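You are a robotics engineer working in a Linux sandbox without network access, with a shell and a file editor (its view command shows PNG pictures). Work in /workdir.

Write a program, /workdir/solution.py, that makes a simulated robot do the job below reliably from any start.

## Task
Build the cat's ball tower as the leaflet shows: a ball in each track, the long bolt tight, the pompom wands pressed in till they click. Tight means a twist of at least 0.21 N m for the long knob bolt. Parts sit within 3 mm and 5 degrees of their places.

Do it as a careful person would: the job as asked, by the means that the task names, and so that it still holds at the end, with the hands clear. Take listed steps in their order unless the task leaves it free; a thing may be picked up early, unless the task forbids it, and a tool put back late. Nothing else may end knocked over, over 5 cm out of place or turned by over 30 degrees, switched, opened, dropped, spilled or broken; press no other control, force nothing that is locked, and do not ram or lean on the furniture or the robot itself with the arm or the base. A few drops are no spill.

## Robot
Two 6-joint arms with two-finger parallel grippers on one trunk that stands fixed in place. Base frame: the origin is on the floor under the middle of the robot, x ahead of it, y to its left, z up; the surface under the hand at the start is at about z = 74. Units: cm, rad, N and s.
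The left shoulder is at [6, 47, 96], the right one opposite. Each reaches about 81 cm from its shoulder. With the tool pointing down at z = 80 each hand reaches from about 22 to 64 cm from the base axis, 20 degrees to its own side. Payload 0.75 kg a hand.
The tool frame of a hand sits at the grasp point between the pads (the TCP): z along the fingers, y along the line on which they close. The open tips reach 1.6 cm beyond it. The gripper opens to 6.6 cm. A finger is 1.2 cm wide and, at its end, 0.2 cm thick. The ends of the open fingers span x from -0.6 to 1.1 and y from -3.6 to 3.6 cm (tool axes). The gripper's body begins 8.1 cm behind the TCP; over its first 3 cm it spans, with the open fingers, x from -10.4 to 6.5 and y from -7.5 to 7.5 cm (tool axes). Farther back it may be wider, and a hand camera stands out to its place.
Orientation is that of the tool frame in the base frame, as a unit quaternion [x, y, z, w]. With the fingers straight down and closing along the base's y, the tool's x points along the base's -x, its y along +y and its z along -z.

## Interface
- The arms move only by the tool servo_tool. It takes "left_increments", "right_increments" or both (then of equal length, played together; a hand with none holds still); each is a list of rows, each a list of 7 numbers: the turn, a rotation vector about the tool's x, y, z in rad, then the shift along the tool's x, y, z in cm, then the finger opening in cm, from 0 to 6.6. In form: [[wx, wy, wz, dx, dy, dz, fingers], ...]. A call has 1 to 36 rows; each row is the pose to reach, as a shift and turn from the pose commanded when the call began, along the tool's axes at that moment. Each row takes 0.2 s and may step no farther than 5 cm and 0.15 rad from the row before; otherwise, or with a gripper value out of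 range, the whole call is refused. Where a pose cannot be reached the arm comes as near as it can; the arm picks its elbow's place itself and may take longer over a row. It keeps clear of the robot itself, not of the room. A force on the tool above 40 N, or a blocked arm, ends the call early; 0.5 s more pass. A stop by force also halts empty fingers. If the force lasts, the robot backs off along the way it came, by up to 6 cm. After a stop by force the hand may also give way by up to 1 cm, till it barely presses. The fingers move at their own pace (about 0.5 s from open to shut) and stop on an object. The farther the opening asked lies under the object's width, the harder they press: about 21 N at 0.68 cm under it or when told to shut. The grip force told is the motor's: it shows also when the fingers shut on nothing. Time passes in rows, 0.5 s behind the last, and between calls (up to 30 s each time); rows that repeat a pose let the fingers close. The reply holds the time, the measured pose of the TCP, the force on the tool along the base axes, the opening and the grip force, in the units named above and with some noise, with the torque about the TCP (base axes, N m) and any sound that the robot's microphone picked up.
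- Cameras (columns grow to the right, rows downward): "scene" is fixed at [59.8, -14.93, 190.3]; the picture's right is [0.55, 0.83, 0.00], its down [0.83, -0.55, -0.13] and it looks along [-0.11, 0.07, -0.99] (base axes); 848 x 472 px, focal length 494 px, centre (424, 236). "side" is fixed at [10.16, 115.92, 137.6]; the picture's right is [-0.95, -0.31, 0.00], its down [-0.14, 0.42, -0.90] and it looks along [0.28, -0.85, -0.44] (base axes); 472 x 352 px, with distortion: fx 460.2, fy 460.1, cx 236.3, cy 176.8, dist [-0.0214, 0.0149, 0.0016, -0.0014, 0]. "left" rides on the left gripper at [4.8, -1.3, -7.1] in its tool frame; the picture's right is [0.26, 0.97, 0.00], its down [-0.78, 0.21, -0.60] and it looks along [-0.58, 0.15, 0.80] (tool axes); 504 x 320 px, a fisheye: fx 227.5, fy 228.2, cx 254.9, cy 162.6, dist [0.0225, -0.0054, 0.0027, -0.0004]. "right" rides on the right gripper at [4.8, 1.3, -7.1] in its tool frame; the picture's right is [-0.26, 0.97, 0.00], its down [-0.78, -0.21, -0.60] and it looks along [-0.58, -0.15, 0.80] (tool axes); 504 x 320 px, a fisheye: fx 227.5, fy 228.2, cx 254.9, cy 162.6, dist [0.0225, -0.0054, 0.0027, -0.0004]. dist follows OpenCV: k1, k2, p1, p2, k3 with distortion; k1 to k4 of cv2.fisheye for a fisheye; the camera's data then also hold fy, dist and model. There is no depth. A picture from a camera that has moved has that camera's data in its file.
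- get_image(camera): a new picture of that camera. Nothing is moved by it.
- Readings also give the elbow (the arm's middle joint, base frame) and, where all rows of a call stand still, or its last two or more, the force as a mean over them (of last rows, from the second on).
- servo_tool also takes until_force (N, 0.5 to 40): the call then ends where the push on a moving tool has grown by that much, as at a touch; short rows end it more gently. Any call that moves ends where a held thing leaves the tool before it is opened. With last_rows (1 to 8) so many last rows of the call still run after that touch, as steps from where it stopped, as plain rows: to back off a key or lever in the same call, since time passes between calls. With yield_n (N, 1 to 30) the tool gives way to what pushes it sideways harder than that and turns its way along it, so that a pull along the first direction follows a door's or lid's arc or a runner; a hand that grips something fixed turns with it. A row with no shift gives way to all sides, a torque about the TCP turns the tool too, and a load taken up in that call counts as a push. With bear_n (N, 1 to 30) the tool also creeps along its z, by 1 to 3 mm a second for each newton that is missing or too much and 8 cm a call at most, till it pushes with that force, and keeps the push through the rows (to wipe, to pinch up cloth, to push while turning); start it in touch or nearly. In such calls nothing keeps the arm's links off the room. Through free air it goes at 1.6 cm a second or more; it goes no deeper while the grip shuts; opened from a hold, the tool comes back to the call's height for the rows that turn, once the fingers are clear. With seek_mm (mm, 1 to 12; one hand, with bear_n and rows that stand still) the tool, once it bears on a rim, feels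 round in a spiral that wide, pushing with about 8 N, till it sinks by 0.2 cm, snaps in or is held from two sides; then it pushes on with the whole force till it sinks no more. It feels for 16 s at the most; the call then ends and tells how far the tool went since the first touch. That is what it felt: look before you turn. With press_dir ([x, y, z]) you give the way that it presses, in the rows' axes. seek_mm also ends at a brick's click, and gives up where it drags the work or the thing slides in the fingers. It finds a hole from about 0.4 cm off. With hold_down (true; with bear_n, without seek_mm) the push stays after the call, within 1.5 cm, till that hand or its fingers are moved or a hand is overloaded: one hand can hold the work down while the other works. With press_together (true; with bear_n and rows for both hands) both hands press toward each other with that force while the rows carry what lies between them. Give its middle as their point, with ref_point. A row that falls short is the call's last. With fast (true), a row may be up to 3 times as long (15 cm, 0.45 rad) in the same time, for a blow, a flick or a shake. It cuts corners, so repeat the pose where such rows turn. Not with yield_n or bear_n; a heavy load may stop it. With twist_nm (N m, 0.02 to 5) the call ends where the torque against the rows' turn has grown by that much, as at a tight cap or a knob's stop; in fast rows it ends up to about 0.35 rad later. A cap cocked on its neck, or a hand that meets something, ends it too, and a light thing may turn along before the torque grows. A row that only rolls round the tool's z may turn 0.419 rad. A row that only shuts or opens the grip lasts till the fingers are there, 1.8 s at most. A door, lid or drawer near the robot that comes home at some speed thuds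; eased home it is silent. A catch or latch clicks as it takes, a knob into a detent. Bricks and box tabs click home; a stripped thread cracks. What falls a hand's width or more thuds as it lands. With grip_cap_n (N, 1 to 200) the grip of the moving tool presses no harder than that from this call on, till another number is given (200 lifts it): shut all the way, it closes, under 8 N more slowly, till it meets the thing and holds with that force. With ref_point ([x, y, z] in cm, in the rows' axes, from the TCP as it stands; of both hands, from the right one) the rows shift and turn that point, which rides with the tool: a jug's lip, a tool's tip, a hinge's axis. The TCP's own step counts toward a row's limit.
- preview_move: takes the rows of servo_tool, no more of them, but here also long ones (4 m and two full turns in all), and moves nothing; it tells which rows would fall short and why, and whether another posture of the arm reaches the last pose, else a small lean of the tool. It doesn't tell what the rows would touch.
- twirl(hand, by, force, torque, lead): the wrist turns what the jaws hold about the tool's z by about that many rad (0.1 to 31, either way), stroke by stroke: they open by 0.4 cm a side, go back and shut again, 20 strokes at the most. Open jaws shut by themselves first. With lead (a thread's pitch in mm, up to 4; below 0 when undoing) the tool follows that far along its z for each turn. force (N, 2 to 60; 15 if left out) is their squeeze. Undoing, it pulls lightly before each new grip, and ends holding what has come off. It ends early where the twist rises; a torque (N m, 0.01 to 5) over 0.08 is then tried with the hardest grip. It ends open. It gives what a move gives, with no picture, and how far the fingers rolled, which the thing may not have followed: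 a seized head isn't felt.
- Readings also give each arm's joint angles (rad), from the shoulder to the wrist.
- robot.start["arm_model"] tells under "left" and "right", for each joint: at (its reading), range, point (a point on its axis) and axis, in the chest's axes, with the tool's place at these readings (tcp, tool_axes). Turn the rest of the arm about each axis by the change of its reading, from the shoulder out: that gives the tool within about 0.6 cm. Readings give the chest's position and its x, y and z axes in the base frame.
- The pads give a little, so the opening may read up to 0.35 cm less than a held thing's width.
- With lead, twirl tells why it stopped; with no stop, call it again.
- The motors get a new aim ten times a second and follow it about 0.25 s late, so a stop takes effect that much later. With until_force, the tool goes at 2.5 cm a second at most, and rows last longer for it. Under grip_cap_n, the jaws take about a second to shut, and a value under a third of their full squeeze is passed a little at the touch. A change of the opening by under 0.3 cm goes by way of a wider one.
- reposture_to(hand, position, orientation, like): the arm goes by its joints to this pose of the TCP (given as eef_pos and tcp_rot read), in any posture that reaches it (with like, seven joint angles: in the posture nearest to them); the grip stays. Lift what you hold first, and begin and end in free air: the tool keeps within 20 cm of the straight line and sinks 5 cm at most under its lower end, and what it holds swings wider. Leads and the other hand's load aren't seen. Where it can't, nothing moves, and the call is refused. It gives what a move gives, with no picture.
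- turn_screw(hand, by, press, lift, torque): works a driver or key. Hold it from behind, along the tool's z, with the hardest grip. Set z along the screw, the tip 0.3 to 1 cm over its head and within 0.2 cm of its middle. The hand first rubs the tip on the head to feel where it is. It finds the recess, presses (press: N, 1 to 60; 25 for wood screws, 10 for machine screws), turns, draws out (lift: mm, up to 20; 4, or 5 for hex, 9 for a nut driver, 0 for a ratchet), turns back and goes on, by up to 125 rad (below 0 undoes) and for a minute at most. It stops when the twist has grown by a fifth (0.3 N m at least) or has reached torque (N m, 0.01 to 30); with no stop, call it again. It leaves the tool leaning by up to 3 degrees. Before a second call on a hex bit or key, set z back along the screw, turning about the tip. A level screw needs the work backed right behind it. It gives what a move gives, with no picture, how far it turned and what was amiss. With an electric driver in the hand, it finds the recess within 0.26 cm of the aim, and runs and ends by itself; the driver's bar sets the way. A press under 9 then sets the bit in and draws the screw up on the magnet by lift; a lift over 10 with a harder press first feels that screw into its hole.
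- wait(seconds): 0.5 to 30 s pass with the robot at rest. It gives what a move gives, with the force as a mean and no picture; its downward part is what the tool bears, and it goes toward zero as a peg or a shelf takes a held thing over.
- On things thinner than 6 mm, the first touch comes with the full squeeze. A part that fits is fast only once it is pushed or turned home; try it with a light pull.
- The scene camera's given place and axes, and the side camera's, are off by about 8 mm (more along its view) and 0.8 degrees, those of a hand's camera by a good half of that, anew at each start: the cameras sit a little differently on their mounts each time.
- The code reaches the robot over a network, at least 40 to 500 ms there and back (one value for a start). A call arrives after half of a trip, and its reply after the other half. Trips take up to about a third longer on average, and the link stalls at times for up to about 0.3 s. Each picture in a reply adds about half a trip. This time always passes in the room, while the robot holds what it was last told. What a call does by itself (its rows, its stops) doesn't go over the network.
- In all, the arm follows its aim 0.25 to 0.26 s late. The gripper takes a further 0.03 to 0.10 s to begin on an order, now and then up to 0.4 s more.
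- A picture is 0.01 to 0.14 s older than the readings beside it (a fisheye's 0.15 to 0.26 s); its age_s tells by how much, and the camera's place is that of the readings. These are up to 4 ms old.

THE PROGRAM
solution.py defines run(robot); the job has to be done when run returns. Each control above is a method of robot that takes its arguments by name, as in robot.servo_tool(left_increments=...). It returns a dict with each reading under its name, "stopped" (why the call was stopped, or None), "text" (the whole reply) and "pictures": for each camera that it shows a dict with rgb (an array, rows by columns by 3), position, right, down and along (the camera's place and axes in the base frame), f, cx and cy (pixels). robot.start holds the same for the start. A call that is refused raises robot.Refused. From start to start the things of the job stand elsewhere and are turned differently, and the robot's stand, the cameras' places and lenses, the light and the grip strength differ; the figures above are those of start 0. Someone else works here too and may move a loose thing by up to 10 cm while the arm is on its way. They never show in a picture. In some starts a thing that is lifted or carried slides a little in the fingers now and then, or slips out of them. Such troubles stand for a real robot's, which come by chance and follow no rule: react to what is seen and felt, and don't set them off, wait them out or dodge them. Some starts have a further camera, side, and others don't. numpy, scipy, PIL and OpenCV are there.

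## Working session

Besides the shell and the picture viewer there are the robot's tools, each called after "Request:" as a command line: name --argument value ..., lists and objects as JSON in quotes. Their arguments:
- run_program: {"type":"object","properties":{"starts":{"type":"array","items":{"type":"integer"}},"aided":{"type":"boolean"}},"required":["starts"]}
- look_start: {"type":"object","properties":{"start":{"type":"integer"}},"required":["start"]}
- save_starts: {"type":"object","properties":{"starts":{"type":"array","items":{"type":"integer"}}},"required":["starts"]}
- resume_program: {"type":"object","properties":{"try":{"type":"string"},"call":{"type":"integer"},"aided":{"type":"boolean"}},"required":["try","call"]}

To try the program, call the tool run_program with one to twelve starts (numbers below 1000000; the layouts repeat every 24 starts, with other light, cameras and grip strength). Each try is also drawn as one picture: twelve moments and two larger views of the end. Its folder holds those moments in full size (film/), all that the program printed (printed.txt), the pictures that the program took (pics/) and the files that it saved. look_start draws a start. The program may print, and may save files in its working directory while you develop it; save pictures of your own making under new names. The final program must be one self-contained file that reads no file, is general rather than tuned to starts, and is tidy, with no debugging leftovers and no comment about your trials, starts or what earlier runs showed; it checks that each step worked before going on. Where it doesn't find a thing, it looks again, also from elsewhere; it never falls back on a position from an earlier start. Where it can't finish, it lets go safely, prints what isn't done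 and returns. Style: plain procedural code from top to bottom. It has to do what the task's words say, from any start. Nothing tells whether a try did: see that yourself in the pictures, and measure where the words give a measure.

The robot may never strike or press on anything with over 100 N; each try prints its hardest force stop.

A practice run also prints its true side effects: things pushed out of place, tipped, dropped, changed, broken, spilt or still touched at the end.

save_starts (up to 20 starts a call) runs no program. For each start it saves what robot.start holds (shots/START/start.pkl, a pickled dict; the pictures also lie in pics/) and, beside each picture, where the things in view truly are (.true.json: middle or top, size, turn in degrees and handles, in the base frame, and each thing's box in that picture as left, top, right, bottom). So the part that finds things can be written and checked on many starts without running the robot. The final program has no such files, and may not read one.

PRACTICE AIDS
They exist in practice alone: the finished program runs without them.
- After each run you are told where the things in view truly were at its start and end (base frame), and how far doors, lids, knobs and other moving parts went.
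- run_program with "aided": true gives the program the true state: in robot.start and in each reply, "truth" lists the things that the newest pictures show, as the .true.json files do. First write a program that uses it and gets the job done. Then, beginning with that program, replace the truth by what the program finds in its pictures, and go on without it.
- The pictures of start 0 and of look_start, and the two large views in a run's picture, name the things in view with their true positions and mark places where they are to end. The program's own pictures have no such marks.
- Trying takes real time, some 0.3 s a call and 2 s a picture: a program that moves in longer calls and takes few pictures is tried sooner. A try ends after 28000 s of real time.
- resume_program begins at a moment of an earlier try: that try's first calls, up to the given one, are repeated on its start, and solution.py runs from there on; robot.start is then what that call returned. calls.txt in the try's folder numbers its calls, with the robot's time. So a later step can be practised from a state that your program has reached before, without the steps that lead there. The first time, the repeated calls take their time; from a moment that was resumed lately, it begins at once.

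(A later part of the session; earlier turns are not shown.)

```bash
cd /workdir && ls -la . src tools runs && cat src/a_head.py src/b_arm.py
```

```text
.:
total 76
drwxr-xr-x  9 agent agent  4096 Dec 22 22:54 .
drwxr-xr-x 22 root  root   4096 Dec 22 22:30 ..
drwxr-xr-x  2 agent agent  4096 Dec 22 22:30 pics
drwxr-xr-x 10 agent agent  4096 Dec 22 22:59 runs
drwxr-xr-x 26 agent agent  4096 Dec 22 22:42 shots
-rw-r--r--  1 agent agent 33826 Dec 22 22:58 solution.py
drwxr-xr-x  2 agent agent  4096 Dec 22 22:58 src
drwxr-xr-x  3 agent agent  4096 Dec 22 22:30 start0
drwxr-xr-x  2 agent agent  4096 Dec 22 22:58 tools
drwxr-xr-x  2 agent agent  4096 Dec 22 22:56 v

runs:
total 40
drwxr-xr-x 10 agent agent 4096 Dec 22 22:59 .
drwxr-xr-x  9 agent agent 4096 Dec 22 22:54 ..
drwxr-xr-x  4 agent agent 4096 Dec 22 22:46 003_start0
drwxr-xr-x  4 agent agent 4096 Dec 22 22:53 004_start0
drwxr-xr-x  4 agent agent 4096 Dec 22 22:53 004_start10
drwxr-xr-x  4 agent agent 4096 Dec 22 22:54 004_start6
drwxr-xr-x  4 agent agent 4096 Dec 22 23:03 005_start0
drwxr-xr-x  4 agent agent 4096 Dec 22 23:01 005_start1
drwxr-xr-x  4 agent agent 4096 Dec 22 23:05 005_start10
drwxr-xr-x  4 agent agent 4096 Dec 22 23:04 005_start18

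src:
total 60
drwxr-xr-x 2 agent agent  4096 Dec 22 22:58 .
drwxr-xr-x 9 agent agent  4096 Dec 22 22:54 ..
-rw-r--r-- 1 agent agent  2478 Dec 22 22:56 a_head.py
-rw-r--r-- 1 agent agent  7628 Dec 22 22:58 b_arm.py
-rw-r--r-- 1 agent agent 15920 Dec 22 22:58 c_vision.py
-rw-r--r-- 1 agent agent  3259 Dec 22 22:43 x0.py
-rw-r--r-- 1 agent agent  4909 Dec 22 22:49 x1.py
-rw-r--r-- 1 agent agent  5414 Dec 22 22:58 x2.py
-rw-r--r-- 1 agent agent  2386 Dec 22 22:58 y_dev.py

tools:
total 52
drwxr-xr-x 2 agent agent 4096 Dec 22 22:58 .
drwxr-xr-x 9 agent agent 4096 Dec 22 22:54 ..
-rw-r--r-- 1 agent agent   92 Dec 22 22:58 build.sh
-rw-r--r-- 1 agent agent  954 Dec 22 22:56 dev.py
-rw-r--r-- 1 agent agent 3773 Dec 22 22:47 g1.py
-rw-r--r-- 1 agent agent 2595 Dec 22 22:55 g2.py
-rw-r--r-- 1 agent agent 2663 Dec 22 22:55 g3.py
-rw-r--r-- 1 agent agent 1344 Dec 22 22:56 g4.py
-rw-r--r-- 1 agent agent 1934 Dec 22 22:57 g5.py
-rw-r--r-- 1 agent agent  866 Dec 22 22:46 kin.py
-rw-r--r-- 1 agent agent  848 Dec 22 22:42 mont.py
-rw-r--r-- 1 agent agent 1272 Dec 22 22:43 ortho.py
-rw-r--r-- 1 agent agent  875 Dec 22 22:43 truth.py
"""Builds the cat's ball tower.

Lengths are in cm, angles in rad unless named in degrees, and poses are 4 x 4 matrices in the base frame.
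"""
import cv2
import numpy as np
from scipy import ndimage
from scipy.spatial.transform import Rotation

HANDS = ("left", "right")
UP = np.array([0.0, 0.0, 1.0])
DEG = np.pi / 180
TABLE = 74.0
BOARD = 74.9

# Every part is a stack of cylinders (radius, bottom, top) about its own z.
SHAPES = {
    "base": [(11.8, -2.8, 0.0)],
    "wide": [(10.0, -2.0, 0.0)],
    "narrow": [(8.6, -2.0, 0.0)],
    "roof": [(7.0, -2.0, 0.0), (1.5, 0.0, 1.6)],
    "post": [(0.5, -2.4, -1.6), (0.8, -1.6, 1.6), (0.5, 1.6, 2.4)],
    "wand": [(0.7, 0.8, 3.6)],
}
HUB = {"base": 7.2, "wide": 5.4, "narrow": 4.0}
POST_RING = 2.4
WAND_RING = 5.0
BALL = 1.8


# ---------------------------------------------------------------- geometry

def unit(v):
    v = np.asarray(v, float)
    return v / np.maximum(np.linalg.norm(v, axis=-1, keepdims=True), 1e-12)


def length(v):
    return np.linalg.norm(v, axis=-1)


def wrap(angle, period=2 * np.pi):
    return (angle + period / 2) % period - period / 2


def bearing(v):
    return np.arctan2(v[1], v[0])


def level(angle):
    angle = np.asarray(angle, float)
    return np.stack([np.cos(angle), np.sin(angle), 0 * angle], -1)


def rot_x(a):
    c, s = np.cos(a), np.sin(a)
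    return np.array([[1, 0, 0], [0, c, -s], [0, s, c]])


def rot_y(a):
    c, s = np.cos(a), np.sin(a)
    return np.array([[c, 0, s], [0, 1, 0], [-s, 0, c]])


def rot_z(a):
    c, s = np.cos(a), np.sin(a)
    return np.array([[c, -s, 0], [s, c, 0], [0, 0, 1]])


def rot(vector):
    return cv2.Rodrigues(np.array(vector, float))[0]


def rotvec(R):
    return Rotation.from_matrix(R[:3, :3]).as_rotvec()


def swing(a, b):
    """The shortest turn that takes direction a to direction b."""
    axis = np.cross(a, b)
    return rot(unit(axis) * np.arctan2(length(axis), np.dot(a, b)))


def pose(position=(0, 0, 0), R=None):
    T = np.eye(4)
    T[:3, 3] = position
    if R is not None:
        T[:3, :3] = R
    return T


def inverse(T):
    return pose(-T[:3, :3].T @ T[:3, 3], T[:3, :3].T)


def apply(T, points):
    return np.asarray(points, float) @ T[:3, :3].T + T[:3, 3]


def shifted(T, shift):
    return pose(T[:3, 3] + shift, T[:3, :3])


def nudged(T, step):
    return pose(T[:3, 3] + step[:3], rot(step[3:]) @ T[:3, :3])


def step_to(A, B):
    return np.r_[B[:3, 3] - A[:3, 3], rotvec(B[:3, :3] @ A[:3, :3].T)]


# ---------------------------------------------------------------- arms

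UPPER_ARM, FOREARM, HAND_LENGTH, SHOULDER_ZERO = 30.594, 30.0, 19.98, 1.375
LOWEST = np.array([-2.2, -1.1, 0.36, -2.5, 0.22, -2.97])
HIGHEST = np.array([2.2, 1.17, 2.7, 2.5, 2.12, 2.97])
ARMS = {hand: {} for hand in HANDS}


class Trouble(Exception):
    """A step did not work out."""


def other(hand):
    return "left" if hand == "right" else "right"


def tool_pose(hand, q):
    waist = rot_z(q[0])
    forearm = waist @ rot_y(q[1] + q[2] - np.pi / 2)
    R = forearm @ rot_x(q[3]) @ rot_y(q[4]) @ rot_x(q[5]) @ rot_y(np.pi / 2)
    upper = waist @ rot_y(q[1] - SHOULDER_ZERO)
    return pose(ARMS[hand]["shoulder"] + UPPER_ARM * upper[:, 0] + FOREARM * forearm[:, 0] + HAND_LENGTH * R[:, 2], R)


def joints(hand, T):
    """Joint angles for one pose or many; beyond its reach the arm is stretched."""
    wrist = T[..., :3, 3] - HAND_LENGTH * T[..., :3, 2] - ARMS[hand]["shoulder"]
    waist = np.arctan2(wrist[..., 1], wrist[..., 0])
    rise = np.arcsin(wrist[..., 2] / length(wrist))
    d = np.clip(length(wrist), 5, 60.45)
    above = np.arccos((UPPER_ARM ** 2 + d * d - FOREARM ** 2) / (2 * UPPER_ARM * d))
    dip = np.arccos((FOREARM ** 2 + d * d - UPPER_ARM ** 2) / (2 * FOREARM * d)) - rise
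    out = level(waist)
    x = out * np.cos(dip)[..., None] - UP * np.sin(dip)[..., None]
    z = out * np.sin(dip)[..., None] + UP * np.cos(dip)[..., None]
    W = np.stack([x, level(waist + np.pi / 2), z], -2) @ T[..., :3, :3]
    shoulder = SHOULDER_ZERO - rise - above
    return np.stack([waist, shoulder, np.pi / 2 - shoulder + dip, np.arctan2(W[..., 1, 2], -W[..., 2, 2]),
                     np.arccos(np.clip(W[..., 0, 2], -1, 1)), np.arctan2(W[..., 0, 1], -W[..., 0, 0])], -1)


def slack(hand, T):
    """The least angle by which the joints stay inside their working range; below zero out of reach."""
    q = joints(hand, T)
    return np.minimum(q - LOWEST, HIGHEST - q).min(-1)


def jacobian_at(hand, q):
    T = tool_pose(hand, q)
    return np.array([step_to(T, tool_pose(hand, q + d)) for d in np.eye(6) * 1e-4]).T / 1e-4


def friction(hand, q):
    """By how much each joint's command has to lead it: the middle and the half width of the band in which it sticks."""
    out = max(length((apply(tool_pose(hand, q), [0, 0, -14]) - ARMS[hand]["shoulder"])[:2]) - 31, -8)
    return (np.array([0, -0.65 * out, 1, 0, -2, 0]) / 1000, np.array([3.5, 15 + 0.32 * out, 6, 3, 4, 3]) / 1000)


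def take_readings(reply):
    for hand, arm in ARMS.items():
        arm["tool"] = pose(reply[hand + "_eef_pos"], Rotation.from_quat(reply[hand + "_tcp_rot"]).as_matrix())
        arm["gap"] = reply[hand + "_finger_gap"]
        arm["force"] = np.array(reply[hand + "_contact_force"])
    return reply


def set_up_arms(robot):
    take_readings(robot.start)
    for hand, arm in ARMS.items():
        shoulder = np.add(robot.start["arm_model"][hand]["point"][1], robot.start["chest position"])
        arm.update(shoulder=shoulder, command=arm["tool"], opening=6.6, drift=np.zeros(6), trust=0.5, load=None)
        arm["mount"], arm["mount_quality"] = find_mount(robot.start["pictures"][hand], hand, arm["gap"])


def forget_command(hand):
    """After a call that ends by itself the command lies near the tool; the next free move tells the rest."""
    ARMS[hand].update(command=ARMS[hand]["tool"], trust=0.0)


def row(hand, T):
    step = inverse(ARMS[hand]["command"]) @ T
    return [float(value) for value in (*rotvec(step), *step[:3, 3], ARMS[hand]["opening"])]


def send(robot, hand, commands, **options):
    """Plays commanded poses, one a row. Gives the last reply, with the texts of all its calls."""
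    arm = ARMS[hand]
    rows = [arm["command"]]
    for T in commands:
        start, step = rows[-1], step_to(rows[-1], T)
        count = int(max(length(step[:3]) / 4.9, length(step[3:]) / 0.147)) + 1
        rows += [nudged(start, step * (k + 1) / count) for k in range(count)]
    text = ""
    for first in range(1, len(rows), 36):
        part = rows[first:first + 36]
        reply = take_readings(robot.servo_tool(**{hand + "_increments": [row(hand, T) for T in part]}, **options))
        text += reply["text"]
        arm["command"] = part[-1]
        if reply["stopped"]:
            forget_command(hand)
            break
    return dict(reply, text=text)


def follow(robot, hand, path, push=None, rest=1, free=True, **options):
    """Takes the joints along a path, one entry a row, leading each by its friction and by a wanted push (N)."""
    arm = ARMS[hand]
    start = joints(hand, arm["tool"])
    middle, band = friction(hand, start)
    state = np.clip((joints(hand, arm["command"]) - start - arm["drift"] - middle) / band, -1, 1)
    path = np.array([start] + list(path))
    commands = []
    for k in range(1, len(path)):
        state = np.clip(state + (path[min(k + 1, len(path) - 1)] - path[k - 1]) / 0.001, -1, 1)
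        middle, band = friction(hand, path[k])
        q = path[k] + middle + band * state + arm["drift"]
        if push is not None:
            q = q + SOFTNESS * (jacobian_at(hand, path[k])[:3].T @ push[k - 1]) / 100
        commands.append(tool_pose(hand, np.clip(q, LOWEST - 0.05, HIGHEST + 0.045)))
    reply = send(robot, hand, commands + commands[-1:] * rest, **options)
    if free and not reply["stopped"]:
        miss = np.clip(path[-1] - joints(hand, arm["tool"]), -0.04, 0.04)
        arm["drift"] = np.clip(arm["drift"] + (1 - arm["trust"]) * miss * (np.abs(state) > 0.9), -0.06, 0.06)
        arm["trust"] = 0.5
    return reply


SOFTNESS = np.array([4.0, 4.0, 5.0, 10.0, 8.0, 10.0]) / 1000


def paced(hand, path, speed):
    """Picks rows from a finely divided joint path so that the tool starts and stops gently."""
    poses = [tool_pose(hand, q) for q in path]
    steps = np.array([step_to(a, b) for a, b in zip(poses, poses[1:])])
    cost = np.max([length(steps[:, :3]), length(steps[:, 3:]) * 32, np.abs(np.diff(path, axis=0)).max(1) * 26], 0)
    along = np.r_[0, np.cumsum(cost + 1e-6)]
    count = 1
    while True:
        k = np.arange(count)
        strides = np.minimum(speed * np.minimum(0.3 + 0.5 * k, 0.15 + 0.35 * k[::-1]), speed)
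        if strides.sum() >= along[-1]:
            break
        count += 1
    marks = np.cumsum(strides) * along[-1] / strides.sum()
    return np.array([np.interp(marks, along, joint) for joint in np.transpose(path)]).T


def line(A, B, count):
    step = step_to(A, B)
    return np.array([nudged(A, step * share) for share in np.linspace(0, 1, count)])


def glide(robot, hand, goal, speed=2.5, **options):
    """A straight move; speed in cm a row."""
    return follow(robot, hand, paced(hand, joints(hand, line(ARMS[hand]["tool"], goal, 16)), speed), **options)


def settle(robot, hand, goal, point=(0, 0, 0), within=0.1, speed=1.5):
    """A straight move, repeated until a point that rides with the tool is where the goal puts it."""
    for _ in range(4):
        reply = glide(robot, hand, goal, speed)
        miss = apply(goal, point) - apply(ARMS[hand]["tool"], point)
        note("settle", hand, miss)  # dev
        if reply["stopped"] or length(miss * [1, 1, 0.5]) < within:
            break
    return reply


def fingers(robot, hand, opening, **options):
    ARMS[hand]["opening"] = float(np.clip(opening, 0, 6.6))
    return send(robot, hand, [ARMS[hand]["command"]] * 2, **options)


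def aim(heading, lean=0.0):
    """The tool pointing down with its camera facing the heading, the fingers swung that way by lean."""
    return rot_z(heading) @ rot_y(-lean) @ np.diag([-1.0, 1.0, -1.0])
```

```bash
cd /workdir && cat src/c_vision.py src/y_dev.py
```

```text
# ---------------------------------------------------------------- cameras

def project(cam, points):
    x, y, z = np.moveaxis((np.asarray(points, float) - cam["T"][:3, 3]) @ cam["T"][:3, :3], -1, 0)
    if cam["model"] == "fisheye":
        r = np.maximum(np.hypot(x, y), 1e-9)
        t = np.arctan2(r, z)
        k, s = cam["dist"], np.minimum(t * t, 3.0)
        scale = t * (1 + s * (k[0] + s * (k[1] + s * (k[2] + s * k[3])))) / r
        a, b = x * scale, y * scale
    else:
        a, b = x / np.maximum(z, 1e-3), y / np.maximum(z, 1e-3)
        if cam["model"] == "radial":
            k1, k2, p1, p2, k3 = cam["dist"]
            s = a * a + b * b
            g = 1 + s * (k1 + s * (k2 + s * k3))
            a, b = a * g + 2 * p1 * a * b + p2 * (s + 2 * a * a), b * g + p1 * (s + 2 * b * b) + 2 * p2 * a * b
    K = cam["K"]
    return np.stack([K[0, 0] * a + K[0, 2], K[1, 1] * b + K[1, 2]], -1)


def ray(cam, pixel):
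    undistort = cv2.fisheye.undistortPoints if cam["model"] == "fisheye" else cv2.undistortPoints
    a, b = undistort(np.array([[pixel]], float), cam["K"], cam["dist"])[0, 0]
    return cam["T"][:3, :3] @ unit([a, b, 1.0])


def at_height(cam, pixel, z):
    eye, way = cam["T"][:3, 3], ray(cam, pixel)
    return eye + way * (z - eye[2]) / min(way[2], -1e-3)


def camera(picture):
    axes = np.array([picture["right"], picture["down"], picture["along"]], float).T
    K = np.array([[picture["f"], 0, picture["cx"]], [0, picture.get("fy", picture["f"]), picture["cy"]], [0, 0, 1]], float)
    rgb = np.asarray(picture["rgb"]).astype(np.float32)
    return {"T": pose(picture["position"], Rotation.from_matrix(axes).as_matrix()), "K": K,
            "dist": np.array(picture.get("dist", np.zeros(5)), float), "model": picture.get("model"),
            "rgb": cv2.GaussianBlur(rgb, (0, 0), 0.6), "free": np.ones(rgb.shape[:2], np.float32), "cues": {}}


def sample(image, pixels):
    pixels = np.asarray(pixels, np.float32)
    flat = pixels.reshape(-1, pixels.shape[-2], 2)
    values = cv2.remap(image, flat[..., 0], flat[..., 1], cv2.INTER_LINEAR)
    return values.reshape(pixels.shape[:-1] + image.shape[2:])


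def cue(cam, name):
    """A picture that is higher on one kind of surface than beside it, by about 1 or more."""
    if name not in cam["cues"]:
        r, g, b = np.moveaxis(cam["rgb"], -1, 0)
        total = r + g + b + 25
        if name == "teal":
            value = np.clip((g - r) / total, -0.1, 0.2) / 0.12
        elif name == "orange":
            value = (r - b - 1.5 * np.maximum(r + b - 2.3 * g, 0)) / total / 0.07
        elif name == "yellow":
            value = (2 * g - b - r) / total / 0.1
        elif name == "red":
            value = (r - g) / total / 0.15
        elif name == "pink":
            value = (b - g + 0.4 * (r - g)) / total / 0.08
        elif name == "white":
            value = np.minimum(np.minimum(r, g), b) / (total + 40) / 0.07
        elif name == "dark":
            value = -np.log(cam["rgb"].max(2) + 40) / 0.45
        else:
            value = np.log(total) / 0.15
        cam["cues"][name] = value.astype(np.float32)
    return cam["cues"][name]


# ---------------------------------------------------------------- outlines
# An outline is a list of edges (points, tangents, outward directions, cue, farthest search in cm).

COLOURS = {"base": "teal", "wide": "orange", "narrow": "yellow", "roof": "teal"}


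def circle(centre, radius, count, cue_name, reach):
    out = level(np.arange(count) * 2 * np.pi / count)
    return np.asarray(centre) + radius * out, np.cross(UP, out), out, cue_name, reach


def sphere_edge(centre, radius, eye, cue_name):
    distance = length(eye - centre)
    toward = (eye - centre) / distance
    out = level(np.arange(32) * np.pi / 16) @ swing(UP, toward).T
    sine = min(radius / distance, 0.99)
    return centre + radius * (sine * toward + np.sqrt(1 - sine ** 2) * out), np.cross(toward, out), out, cue_name, radius


def pierces(eye, points, cylinder, before=np.inf):
    """Which sight lines through the points meet the cylinder, up to so many times the point's distance."""
    radius, bottom, top = cylinder
    way = points - eye
    a = np.maximum((way[:, :2] ** 2).sum(1), 1e-12)
    b = way[:, :2] @ eye[:2]
    square = b * b - a * (eye[:2] @ eye[:2] - radius ** 2)
    root = np.sqrt(np.maximum(square, 0))
    rise = np.where(np.abs(way[:, 2]) < 1e-9, 1e-9, way[:, 2])
    ends = np.sort([(bottom - eye[2]) / rise, (top - eye[2]) / rise], 0)
    enter = np.maximum(np.maximum((-b - root) / a, ends[0]), 0)
    return (square > 0) & (enter < np.minimum(np.minimum((-b + root) / a, ends[1]), before))


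def only(edge, keep):
    return edge[0][keep], edge[1][keep], edge[2][keep], edge[3], edge[4]


def cylinder_edge(cylinder, others, eye, cue_name):
    radius, bottom, top = cylinder
    count = 96 if radius > 3 else 28
    out = level(np.arange(count) * 2 * np.pi / count)
    side_seen = out @ eye > radius
    points, tangents, outward = [], [], []
    for z, sign in ((top, 1), (bottom, -1)):
        rim = out[side_seen != (sign * (eye[2] - z) > 0)]
        points.append(radius * rim + z * UP)
        tangents.append(np.cross(UP, rim))
        outward.append(rim + sign * UP)
    if length(eye[:2]) > radius:
        count = int(min(24, max(2, (top - bottom) / (0.6 if radius > 3 else 0.2))))
        heights = bottom + (top - bottom) * (np.arange(count)[:, None] + 0.5) / count
        for sign in (-1, 1):
            limb = level(bearing(eye) + sign * np.arccos(radius / length(eye[:2])))
            points.append(radius * limb + heights * UP)
            tangents.append(np.tile(UP, (count, 1)))
            outward.append(np.tile(limb, (count, 1)))
    edge = np.vstack(points), np.vstack(tangents), np.vstack(outward), cue_name, min(radius, 1.5)
    for other in others:
        if other is not cylinder:
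            edge = only(edge, ~pierces(eye, edge[0], other))
    return edge


def solid_edges(shape, eye, cue_name):
    return [cylinder_edge(cylinder, shape, eye, cue_name) for cylinder in shape]


def hole_places(kind):
    return level(np.arange(3) * 2 * np.pi / 3) * (-WAND_RING if kind == "roof" else POST_RING)


def outline(kind, eye, holes=()):
    """The edges that a part shows to an eye, both in the part's own frame."""
    if kind == "ball":
        return [sphere_edge(np.zeros(3), BALL, eye, "red")]
    if kind == "post":
        return solid_edges(SHAPES[kind], eye, "white")
    edges = solid_edges(SHAPES[kind], eye, COLOURS[kind])[:1]
    if kind == "roof":
        radius, _, top = SHAPES[kind][1]
        edges += [circle(top * UP, radius, 28, "bright", 0.5), circle(top * UP, 0.38, 10, "dark", 0.4)]
    else:
        edges += [circle(0 * UP, HUB[kind], 64, "bright", 0.8), circle(0 * UP, 0.38, 10, "dark", 0.4)]
    return edges + [circle(hole_places(kind)[i], 0.51, 12, "dark", 0.5) for i in holes]


def in_picture(cam, T, edge):
    """An edge's pixels, its outward normals there and the pixels per cm."""
    pixels = project(cam, apply(T, edge[0]))
    along = unit(project(cam, apply(T, edge[0] + 0.01 * edge[1])) - pixels)
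    sight = edge[0] - apply(inverse(T), cam["T"][:3, 3])
    across = unit(np.cross(edge[1], sight))
    across *= np.sign((across * edge[2]).sum(1))[:, None]
    normals = np.stack([along[:, 1], -along[:, 0]], 1)
    scale = ((project(cam, apply(T, edge[0] + 0.01 * across)) - pixels) * normals).sum(1) / 0.01
    return pixels, normals * np.sign(scale)[:, None], np.abs(scale)


def edges_for(cam, T, model):
    return [edge for edge in model(apply(inverse(T), cam["T"][:3, 3])) if len(edge[0])]


def match(cam, T, model, shifts, width):
    """How well the outline sits on the picture, from -1 to 1, for each of these shifts of the part."""
    total, seen, count = 0.0, 0.0, 0
    for edge in edges_for(cam, T, model):
        if len(shifts) > 200:
            edge = only(edge, slice(None, None, 2))
        _, normals, scale = in_picture(cam, T, edge)
        offset = normals * np.clip(scale * min(width, 0.6 * edge[4]), 1.3, 7)[:, None]
        pixels = project(cam, apply(T, edge[0]) + shifts[:, None])
        image = cue(cam, edge[3])
        free = (sample(cam["free"], pixels + offset) > 0.99) & (sample(cam["free"], pixels - offset) > 0.99)
        total = total + (free * np.clip(sample(image, pixels - offset) - sample(image, pixels + offset), -1, 1)).sum(1)
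        seen = seen + free.sum(1)
        count += len(normals)
    return total / (seen + 0.1 * count + 1e-9)


def grid(span, step, heights=(0.0,)):
    line = np.arange(-round(span / step), round(span / step) + 1) * step
    return np.stack(np.meshgrid(line, line, heights), -1).reshape(-1, 3)


def search(cam, T, model, span, step, heights=(0.0,)):
    shifts = grid(span, step, heights)
    return shifted(T, shifts[match(cam, T, model, shifts, step).argmax()])


def find_edges(cam, T, model, reach):
    """For each outline point in view: the point, the pixel where its edge is, the normal and the edge's clearness."""
    found = []
    steps = np.arange(-reach, reach + 0.01, 0.25)
    for edge in edges_for(cam, T, model):
        pixels, normals, scale = in_picture(cam, T, edge)
        line = pixels[:, None] + normals[:, None] * steps[:, None]
        inner, outer = line - 1.4 * normals[:, None], line + 1.4 * normals[:, None]
        image = cue(cam, edge[3])
        free = (sample(cam["free"], inner) > 0.99) & (sample(cam["free"], outer) > 0.99)
        allowed = free & (np.abs(steps) <= np.maximum(scale * edge[4], 1.5)[:, None])
        drop = (sample(image, inner) - sample(image, outer)) * allowed
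        best = (drop * (1 - 0.35 * (steps / reach) ** 2)).argmax(1)
        rows = np.arange(len(best))
        hit = line[rows, best]
        profile = sample(cam["rgb"], hit[:, None] + normals[:, None] * np.linspace(-2.2, 2.2, 12)[:, None])
        change = profile[:, 0] - profile[:, -1]
        inside = ((profile - profile[:, -1:]) * change[:, None]).sum(2) / ((change ** 2).sum(1)[:, None] + 1e-6)
        hit = hit + normals * (np.clip(inside, 0, 1).sum(1) * 0.4 - 2.4)[:, None]
        keep = free[:, len(steps) // 2]
        found.append([part[keep] for part in (edge[0], hit, normals, np.clip(drop[rows, best] * 2 - 0.3, 0, 1))])
    return [np.concatenate(part) for part in zip(*found)]


def fit(cam, T, model, spread, prior=None, reaches=(8, 5, 3, 2)):
    """Pulls a part's pose onto its edges. Gives the pose, the share of edges met and the information matrix."""
    prior = T if prior is None else prior
    stiffness = np.diag(1 / np.asarray(spread, float) ** 2) if np.ndim(spread) == 1 else spread
    quality, information = 0.0, np.zeros((6, 6))
    for reach in reaches:
        points, hits, normals, clearness = find_edges(cam, T, model, reach)
        if len(points) < 8:
            return T, 0.0, np.zeros((6, 6))
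        for softness in (2.0, 1.3, 1.0, 1.0):
            world = apply(T, points)
            pixels = project(cam, world)
            miss = ((pixels - hits) * normals).sum(1)
            slope = ((project(cam, world + 0.01 * np.eye(3)[:, None]) - pixels) * normals).sum(2).T / 0.01
            jacobian = np.hstack([slope, np.cross(world - T[:3, 3], slope)])
            weight = clearness / (1 + (miss / (0.3 * reach * softness)) ** 2) ** 2
            information = jacobian.T @ (weight[:, None] * jacobian) / (0.5 * reach) ** 2
            pull = jacobian.T @ (weight * miss) / (0.5 * reach) ** 2 + stiffness @ step_to(prior, T)
            T = nudged(T, -np.linalg.solve(information + stiffness, pull))
        quality = float((clearness * (np.abs(miss) < 1.2)).sum() / (len(miss) + 3))
    return T, quality, information


def turn_to_holes(cam, T, kind):
    """Turns a disc's pose about its axis, by 60 degrees at most, onto the holes in the picture."""
    angles = np.arange(-60, 60, 2) * DEG
    patch = np.vstack([0 * UP, 0.3 * level(np.arange(6) * np.pi / 3)])
    places = (hole_places(kind)[:, None] + patch).reshape(-1, 3)
    pixels = project(cam, apply(T, np.array([places @ rot_z(a).T for a in angles])))
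    dark, free = sample(cue(cam, "dark"), pixels), sample(cam["free"], pixels) > 0.99
    if not free.any():
        return T, 0.0
    score = ((dark - np.median(dark[free])) * free).mean(1)
    return T @ pose(R=rot_z(angles[score.argmax()])), float(score.max())


def fit_disc(cam, T, kind, span):
    """A bare disc's pose from a rough guess."""
    def rings(eye):
        return outline(kind, eye)

    spread = [3, 3, 1.5, 5 * DEG, 5 * DEG, 1]
    rough = search(cam, T, rings, span, 0.5, (-1.0, 0.0, 1.0))
    T, _, _ = fit(cam, rough, rings, spread, reaches=(10, 6, 4, 3))
    T, darkness = turn_to_holes(cam, T, kind)
    T, quality, information = fit(cam, T, lambda eye: outline(kind, eye, range(3)), spread, reaches=(4, 2, 2))
    return T, quality * (darkness > 0.25), information


# ---------------------------------------------------------------- the fingers in the hand's camera

def nominal_mount(hand):
    side = 1 if hand == "right" else -1
    axes = np.array([[-0.2559 * side, 0.9667, 0], [-0.7756, -0.2053 * side, -0.5969], [-0.577, -0.1528 * side, 0.8023]])
    return pose([4.83, 1.29 * side, -7.07], Rotation.from_matrix(axes.T).as_matrix())


def finger_edges(gap):
    corners = [((-2.16, 0.55, -3.76), (-0.25, 0.02, 1.6), (-1, -1, 0), 16),
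               ((-0.25, 0.02, 1.6), (0.75, 0.02, 1.6), (0, -1, 1), 6),
               ((0.75, 0.2, 1.6), (1.64, 2.05, -2.76), (1, 1, 0), 12)]
    edges = []
    for side in (-1, 1):
        for start, end, outward, count in corners:
            mirror, way = np.array([1, side, 1]), np.subtract(end, start)
            points = start + way * np.linspace(0, 1, count + 2)[1:-1, None] + [0, gap / 2, 0]
            edges.append((points * mirror, np.tile(unit(way) * mirror, (count, 1)),
                          np.tile(outward * mirror, (count, 1)), "dark", 0.5))
    return edges


def find_mount(picture, hand, gap):
    """Where the camera really sits on the hand, from where it sees the fingers."""
    cam = camera(picture)
    cam["T"] = nominal_mount(hand)
    edges = finger_edges(gap)
    T = search(cam, np.eye(4), lambda eye: edges, 1.5, 0.15, np.arange(-1.5, 1.81, 0.15))
    T, quality, _ = fit(cam, T, lambda eye: edges, [1, 1, 1] + [0.3 * DEG] * 3)
    return inverse(T) @ cam["T"], quality


def cover(cam, points, margin=2):
    """Marks as hidden what lies behind the convex hull of these points."""
    hull = cv2.convexHull(np.round(np.clip(project(cam, points), -3000, 3000)).astype(np.int32))
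    cv2.fillConvexPoly(cam["free"], hull, 0.0)
    if margin:
        cv2.polylines(cam["free"], [hull], True, 0.0, 2 * margin)


def cover_fingers(cam, tool, gap):
    # Cross-sections of a finger: z, least x, greatest x, inner y, outer y.
    sections = np.array([(1.6, -0.25, 0.75, 0.0, 0.2), (-0.5, -1.0, 1.2, 0.2, 1.1), (-2.8, -1.83, 1.66, 0.43, 2.1),
                         (-3.7, -2.15, 1.9, 0.5, 2.4), (-4.6, -2.5, 2.7, 0.55, 2.6), (-5.6, -2.8, 3.05, 0.6, 2.7),
                         (-6.4, -2.8, 3.0, 0.6, 2.8), (-8.0, -2.8, 2.7, 0.6, 3.2)])
    for side in (-1, 1):
        rings = [[(x, side * (gap / 2 + y), z) for x in np.linspace(x0, x1, 4) for y in np.linspace(y0, y1, 3)]
                 for z, x0, x1, y0, y1 in sections]
        for near, far in zip(rings, rings[1:]):
            cover(cam, apply(tool, near + far), 1)
    rows, columns = np.indices(cam["free"].shape)
    cam["free"][np.hypot(columns - cam["K"][0, 2], rows - cam["K"][1, 2]) > 1.085 * cam["K"][0, 0]] = 0


def look(robot, hand):
    arm = ARMS[hand]
    cam = camera(robot.get_image(camera=hand)["pictures"][hand])
    arm["tool"] = pose(arm["tool"][:3, 3], (cam["T"] @ inverse(nominal_mount(hand)))[:3, :3])
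    cam["T"] = arm["tool"] @ arm["mount"]
    cover_fingers(cam, arm["tool"], arm["gap"])
    keep_look(cam, hand)  # dev
    return cam


import pickle, time, traceback, sys
np.set_printoptions(precision=2, suppress=True, linewidth=220)
DEV = {"n": 0, "t": 0.0, "calls": 0}


def note(*a):
    with open("log.txt", "a") as f:
        print("[%d %.0fs]" % (DEV["calls"], DEV["t"]), *[round(float(x), 2) if isinstance(x, (float, np.floating)) else x for x in a], file=f)


def keep_look(cam, hand):
    DEV["n"] += 1
    cam["n"] = DEV["n"]
    d = {k: v for k, v in cam.items() if k not in ("rgb", "free", "cues")}
    d.update(hand=hand, png=cv2.imencode(".png", DEV["raw"][..., ::-1])[1], call=DEV["calls"])
    if hand in ARMS:
        d.update(tool=ARMS[hand]["tool"], gap=ARMS[hand]["gap"])
    with open("looks.pkl", "ab") as f:
        pickle.dump(d, f)
    note("look", DEV["n"], hand)


def keep_fit(cam, kind, T, quality, prior=None):
    with open("fits.pkl", "ab") as f:
        pickle.dump((cam.get("n"), kind, T, quality, prior), f)
    note("  fit", kind, "q", quality, T[:3, 3], "axis", T[:3, 2], "" if prior is None else step_to(prior, T) * [1, 1, 1, 57, 57, 57])


def keep_state(tag, *extra):
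    with open("states.pkl", "ab") as f:
        pickle.dump((DEV["calls"], DEV["t"], tag, ARMS, {k: v for k, v in globals().get("WORLD", {}).items() if k != "view"}, extra), f)
    note("STATE", tag)


class Spy:
    def __init__(self, robot):
        self.r = robot
        self.start = robot.start
        self.Refused = robot.Refused
        self.truth = robot.start.get("truth")

    def __getattr__(self, name):
        def call(**k):
            r = getattr(self.r, name)(**k)
            DEV["calls"] += 1
            DEV["t"] = r.get("time_s", DEV["t"])
            if r.get("truth"):
                self.truth = DEV["truth"] = r["truth"]
            if name == "get_image":
                DEV["raw"] = np.asarray(r["pictures"][k["camera"]]["rgb"])
            plain = ("eef_pos", "tcp_rot", "contact_force", "wrist_torque", "finger_gap", "grasp_force", "joint angles", "elbow", "mean force", "z of")
            extra = {a: b for a, b in r.items() if b is not None and not a.endswith(plain) and not a.startswith(("chest", "stopped in", "stops so")) and a not in ("text", "truth", "pictures", "time_s", "taken")}
            if extra:
                note("  !!", name, extra)
            return r
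        return call


def true_things(name):
    return [t for t in DEV["truth"] if name in t["name"]]
```

```bash
cd /workdir && cat src/x2.py tools/dev.py tools/build.sh tools/truth.py tools/mont.py tools/ortho.py
```

```text
PINCH=np.array([.25,0,1.1])
def at(p,R): return pose(np.array(p)-R@PINCH,R)
def hop(robot,h,goal):
    a,b=joints(h,ARMS[h]['tool']),joints(h,goal)
    return follow(robot,h,paced(h,np.linspace(a,b,30),4))
def az(h,p): return bearing(np.array(p)-ARMS[h]['shoulder'])
def tpose(n):
    t=true_things(n)[0];return pose([*t['centre'][:2],t['foot_top_z'][1]],rot_z((t['yaw']+90)*DEG))
post=lambda e:outline('post',e)
def pick_post(robot,h,p,lean):
    R=aim(az(h,p),lean);ARMS[h]['opening']=3.6;P=pose(p)
    hop(robot,h,at(p+12*UP,R));glide(robot,h,at(p+5*UP,R))
    cam=look(robot,h);T=search(cam,P,post,1.5,.2);T,q,I=fit(cam,T,post,[2,2,.3,.03,.03,.01]);keep_fit(cam,'post',T,q,P);P=T
    settle(robot,h,at(apply(P,[0,0,.6]),R))
    cam=look(robot,h);T,q,I=fit(cam,P,post,[.5,.5,.3,.03,.03,.01]);keep_fit(cam,'post',T,q,P);P=T
    settle(robot,h,at(apply(P,[0,0,.6]),R))
    G=inverse(ARMS[h]['tool'])@P
    r=fingers(robot,h,0);note('gap',ARMS[h]['gap'],r[h+'_grasp_force'])
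    look(robot,h)
    glide(robot,h,shifted(ARMS[h]['tool'],9*UP))
    return G
def posts(robot,mode,lean):
    h='right';B=tpose('base')
    PP=sorted([np.array(t['centre']) for t in true_things('post') if t['tilt']==0],key=lambda p:length(p-ARMS[h]['shoulder']))
    for i,p in enumerate(PP[:3]):
        G=pick_post(robot,h,p,lean)
        hole=apply(B,hole_places('base')[i]);R=aim(az(h,hole),lean)
        hop(robot,h,at(hole+10*UP,R))
        for k,z in enumerate((2.5,.6,.4)):
            cam=look(robot,h);tool=ARMS[h]['tool']
            T,q,I=fit(cam,tool@G,post,[.3,.3,.3,.05,.05,.01]);keep_fit(cam,'post',T,q,tool@G);G=inverse(tool)@T;note('G',G[:3,3],G[:3,2])
            cover(cam,apply(T,np.vstack([.8*level(np.arange(8)*np.pi/4)+zz*UP for zz in(-1.9,2.4)]+[[0,0,-2.6]])))
            if k==0 and i==0: B2,q,I=fit_disc(cam,B,'base',2)
            else: B2,q,I=fit(cam,B,lambda e:outline('base',e,range(i,3)),[1,1,1,.03,.03,.05])
            keep_fit(cam,'base',B2,q,B);B=B2
            hole=apply(B,hole_places('base')[i]);tip=apply(G,[0,0,-2.4])
            R=tool[:3,:3] if k==2 else swing(T[:3,2],B[:3,2])@tool[:3,:3]
            note('tip-hole',apply(tool,tip)-hole)
            goal=pose(hole+z*B[:3,2]-R@tip,R);settle(robot,h,goal,tip,.07)
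        def rep(s): note(s,apply(inverse(B),apply(ARMS[h]['tool'],tip))-hole_places('base')[i],ARMS[h]['force'])
        rep('above')
        for z in(-.4,-.9):
            goal=pose(hole+z*B[:3,2]-R@tip,R);glide(robot,h,goal,.5,free=False);rep('down')
        look(robot,h)
        if mode=='seek':
            q=joints(h,ARMS[h]['tool']);J=jacobian_at(h,q)[:3];d=unit(J@(SOFTNESS*(J.T@-UP))) if i else -UP;note('dir',d)
            send(robot,h,[ARMS[h]['command']]*5,bear_n=10,seek_mm=4,press_dir=(ARMS[h]['command'][:3,:3].T@d).tolist());rep('seek');forget_command(h)
        else:
            q=joints(h,shifted(ARMS[h]['tool'],-.2*UP))
            for F in(6,12,18,0):
                follow(robot,h,[q,q],push=[-F*UP]*2,free=False);rep('push %d'%F)
        look(robot,h)
        fingers(robot,h,2.6);rep('open');look(robot,h)
        glide(robot,h,shifted(ARMS[h]['tool'],9*UP));look(robot,h)
        note([(t['centre'],t['tilt']) for t in true_things('post')+true_things('base') if length((t['centre']-B[:3,3])[:2])<10])
def disc(robot,h,kind,lean,depth):
    D=tpose(kind);c=D[:3,3];a=az(h,c)
    hop(robot,h,at(c+12*UP-3*level(a),aim(a)))
    cam=look(robot,h);D,q,I=fit_disc(cam,D,kind,3);keep_fit(cam,kind,D,q)
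    r=SHAPES[kind][0][0]-.2;sg=1 if h=='left' else -1
    p=D[:3,3]+swing(UP,D[:3,2])@level(a+sg*np.pi/2)*r-depth*UP;R=swing(UP,D[:3,2])@aim(a,lean);ARMS[h]['opening']=2.6
    hop(robot,h,at(p+12*UP,R));settle(robot,h,at(p+3*UP,R));look(robot,h);settle(robot,h,at(p,R));look(robot,h)
    r=fingers(robot,h,0);note('gap',ARMS[h]['gap'],r[h+'_grasp_force']);G=inverse(ARMS[h]['tool'])@D
    for z in(3,10,10,4):
        glide(robot,h,at(p+z*UP,R),1.5);robot.wait(seconds=2);cam=look(robot,h)
        T,q,I=fit(cam,ARMS[h]['tool']@G,lambda e:outline(kind,e,range(3)),[1,1,1,.2,.2,.1],reaches=(14,8,5,3,2));keep_fit(cam,kind,T,q,ARMS[h]['tool']@G)
        note(true_things(kind),ARMS[h]['drift']*1000,ARMS[h]['gap'])
    robot.get_image(camera='side')
    glide(robot,h,at(p,R),1,free=False);fingers(robot,h,2.6);glide(robot,h,at(p+14*UP,R))
def near(robot):
    c=np.array([42,0,98.])
    for h,s in(('left',1),('right',-1)):
        ARMS[h]['opening']=1.6;hop(robot,h,at(c+[0,s*10,0],aim(-s*75*DEG,55*DEG)))
    for d in(6,3,1.5,1,.7):
        for h,s in(('left',1),('right',-1)):
            settle(robot,h,at(c+[0,s*d,0],aim(-s*75*DEG,55*DEG)))
        note('d',d);look(robot,'right')
    robot.get_image(camera='side');robot.get_image(camera='scene')
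    for h,s in(('left',1),('right',-1)): glide(robot,h,at(c+[0,s*12,0],aim(-s*75*DEG,55*DEG)))
    hop(robot,'left',at([42,8,90],aim(0)));look(robot,'right')
    hop(robot,'left',at([42,12,90],aim(-np.pi/2)));look(robot,'right')
def run(robot):
    robot=Spy(robot);DEV['truth']=robot.truth;set_up_arms(robot)
    key=tuple(true_things('base')[0]['centre'][:2])
    try:
        if key==(47.5,-26.): posts(robot,'seek',20*DEG)
        if key==(52.5,-26.): posts(robot,'push',20*DEG)
        if key==(52.5,-6.): disc(robot,'left','wide',0,.9);disc(robot,'left','wide',30*DEG,.8);disc(robot,'right','narrow',0,.9)
        if key==(52.5,-1.): near(robot)
    except Exception: note(traceback.format_exc())
import sys; sys.path.insert(0,'/workdir/tools')
import pickle,glob,os,json,time
for f in sorted(glob.glob('/workdir/src/[a-w]_*.py')): exec(compile(open(f).read(),f,'exec'))
from mont import mont
np.set_printoptions(precision=2,suppress=True,linewidth=200)
def draw(cam,items,s=1.0,mask=True,text=None):
    im=np.clip(cam['rgb'][...,::-1],0,255).astype(np.uint8).copy()
    if mask:
        e=cv2.morphologyEx((cam['free']>.5).astype(np.uint8),cv2.MORPH_GRADIENT,np.ones((2,2),np.uint8))>0; im[e]=(255,80,0)
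    im=cv2.resize(im,None,fx=s,fy=s,interpolation=cv2.INTER_CUBIC)
    for T,model in items:
        for e in edges_for(cam,T,model):
            for u in project(cam,apply(T,e[0])):
                if np.abs(u).max()<3000: cv2.circle(im,tuple(np.round((u+.5)*s-.5).astype(int)),int(s>1.9),(255,0,255) if e[3] in('white','teal','bright') else (0,255,0),-1)
    if text: cv2.putText(im,text,(3,im.shape[0]-6),0,.45,(255,255,255),1)
    return im
cd /workdir; cat src/[a-w]_*.py src/y_dev.py $1 > solution.py; python3 -c "import solution"
import json,glob,pickle,numpy as np
def truth(s):
    out=[]
    for f in sorted(glob.glob(f'/workdir/shots/{s}/pics/*.true.json')):
        for t in json.load(open(f))['things']:
            if not any(o['name']==t['name'] and o['centre']==t['centre'] for o in out): out.append(t)
    return out
if __name__=='__main__':
  for s in range(24):
    T=truth(s)
    d=pickle.load(open(f'shots/{s}/start.pkl','rb'))
    p=d['pictures']
    print(s,list(p),p['scene']['position'],p['scene']['f'],p['scene']['rgb'].shape[:2],p['scene'].get('model'),p['left']['f'],p['left']['rgb'].shape[:2],p['left'].get('model'),d['chest position'])
    print('   ',' | '.join(f"{t['name'].split()[0] if 'track' in t['name'] else t['name'].split()[-1]} {t['centre'][0]},{t['centre'][1]},{t['foot_top_z'][0]} y{t['yaw']:.0f} t{t['tilt']}" for t in T if t['name'] not in('tower post','cat ball')))
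import sys, cv2, numpy as np
def mont(imgs, cols, scale=1.0, labels=None, interp=cv2.INTER_CUBIC):
    ims=[cv2.resize(i,None,fx=scale,fy=scale,interpolation=interp if scale>1 else cv2.INTER_AREA) for i in imgs]
    h=max(i.shape[0] for i in ims); w=max(i.shape[1] for i in ims)
    rows=(len(ims)+cols-1)//cols
    out=np.zeros((rows*h,cols*w,3),np.uint8)
    for k,i in enumerate(ims):
        r,c=divmod(k,cols)
        out[r*h:r*h+i.shape[0],c*w:c*w+i.shape[1]]=i
        if labels:
            cv2.putText(out,str(labels[k]),(c*w+3,r*h+13),0,0.45,(0,0,0),3);cv2.putText(out,str(labels[k]),(c*w+3,r*h+13),0,0.45,(255,255,255),1)
    return out
if __name__=='__main__':
    out,cols,scale=sys.argv[1],int(sys.argv[2]),float(sys.argv[3])
    fs=sys.argv[4:]
    cv2.imwrite(out,mont([cv2.imread(f) for f in fs],cols,scale,[f[-28:] for f in fs]))
import sys; sys.path.insert(0,'/workdir/tools')
import pickle,cv2,numpy as np
from mont import mont
def project(c,P):
    d=np.asarray(P,float)-np.asarray(c['position'])
    x=d@np.asarray(c['right']);y=d@np.asarray(c['down']);z=d@np.asarray(c['along'])
    m=c.get('model')
    if m=='fisheye':
        r=np.hypot(x,y);t=np.arctan2(r,z);k=c['dist'];td=t*(1+k[0]*t**2+k[1]*t**4+k[2]*t**6+k[3]*t**8)
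        a=x*td/np.maximum(r,1e-9);b=y*td/np.maximum(r,1e-9)
    else:
        a=x/z;b=y/z
        if m=='radial':
            k1,k2,p1,p2,k3=c['dist'];r2=a*a+b*b;g=1+k1*r2+k2*r2**2+k3*r2**3
            a,b=a*g+2*p1*a*b+p2*(r2+2*a*a),b*g+p1*(r2+2*b*b)+2*p2*a*b
    return np.stack([c['f']*a+c['cx'],c.get('fy',c['f'])*b+c['cy']],-1)
def ortho(c,z=75,s=5,x0=22,x1=82,y0=-68,y1=62):
    X,Y=np.meshgrid(np.arange(x1,x0,-1/s),np.arange(y1,y0,-1/s),indexing='ij')
    uv=project(c,np.stack([X,Y,np.full_like(X,z)],-1)).astype(np.float32)
    return cv2.remap(c['rgb'][...,::-1].copy(),uv[...,0],uv[...,1],cv2.INTER_CUBIC)
if __name__=='__main__':
    ims=[ortho(pickle.load(open(f'shots/{s}/start.pkl','rb'))['pictures']['scene']) for s in range(24)]
    cv2.imwrite('v/a.png',mont(ims[:12],3,1,list(range(12))))
    cv2.imwrite('v/b.png',mont(ims[12:],3,1,list(range(12,24))))
```

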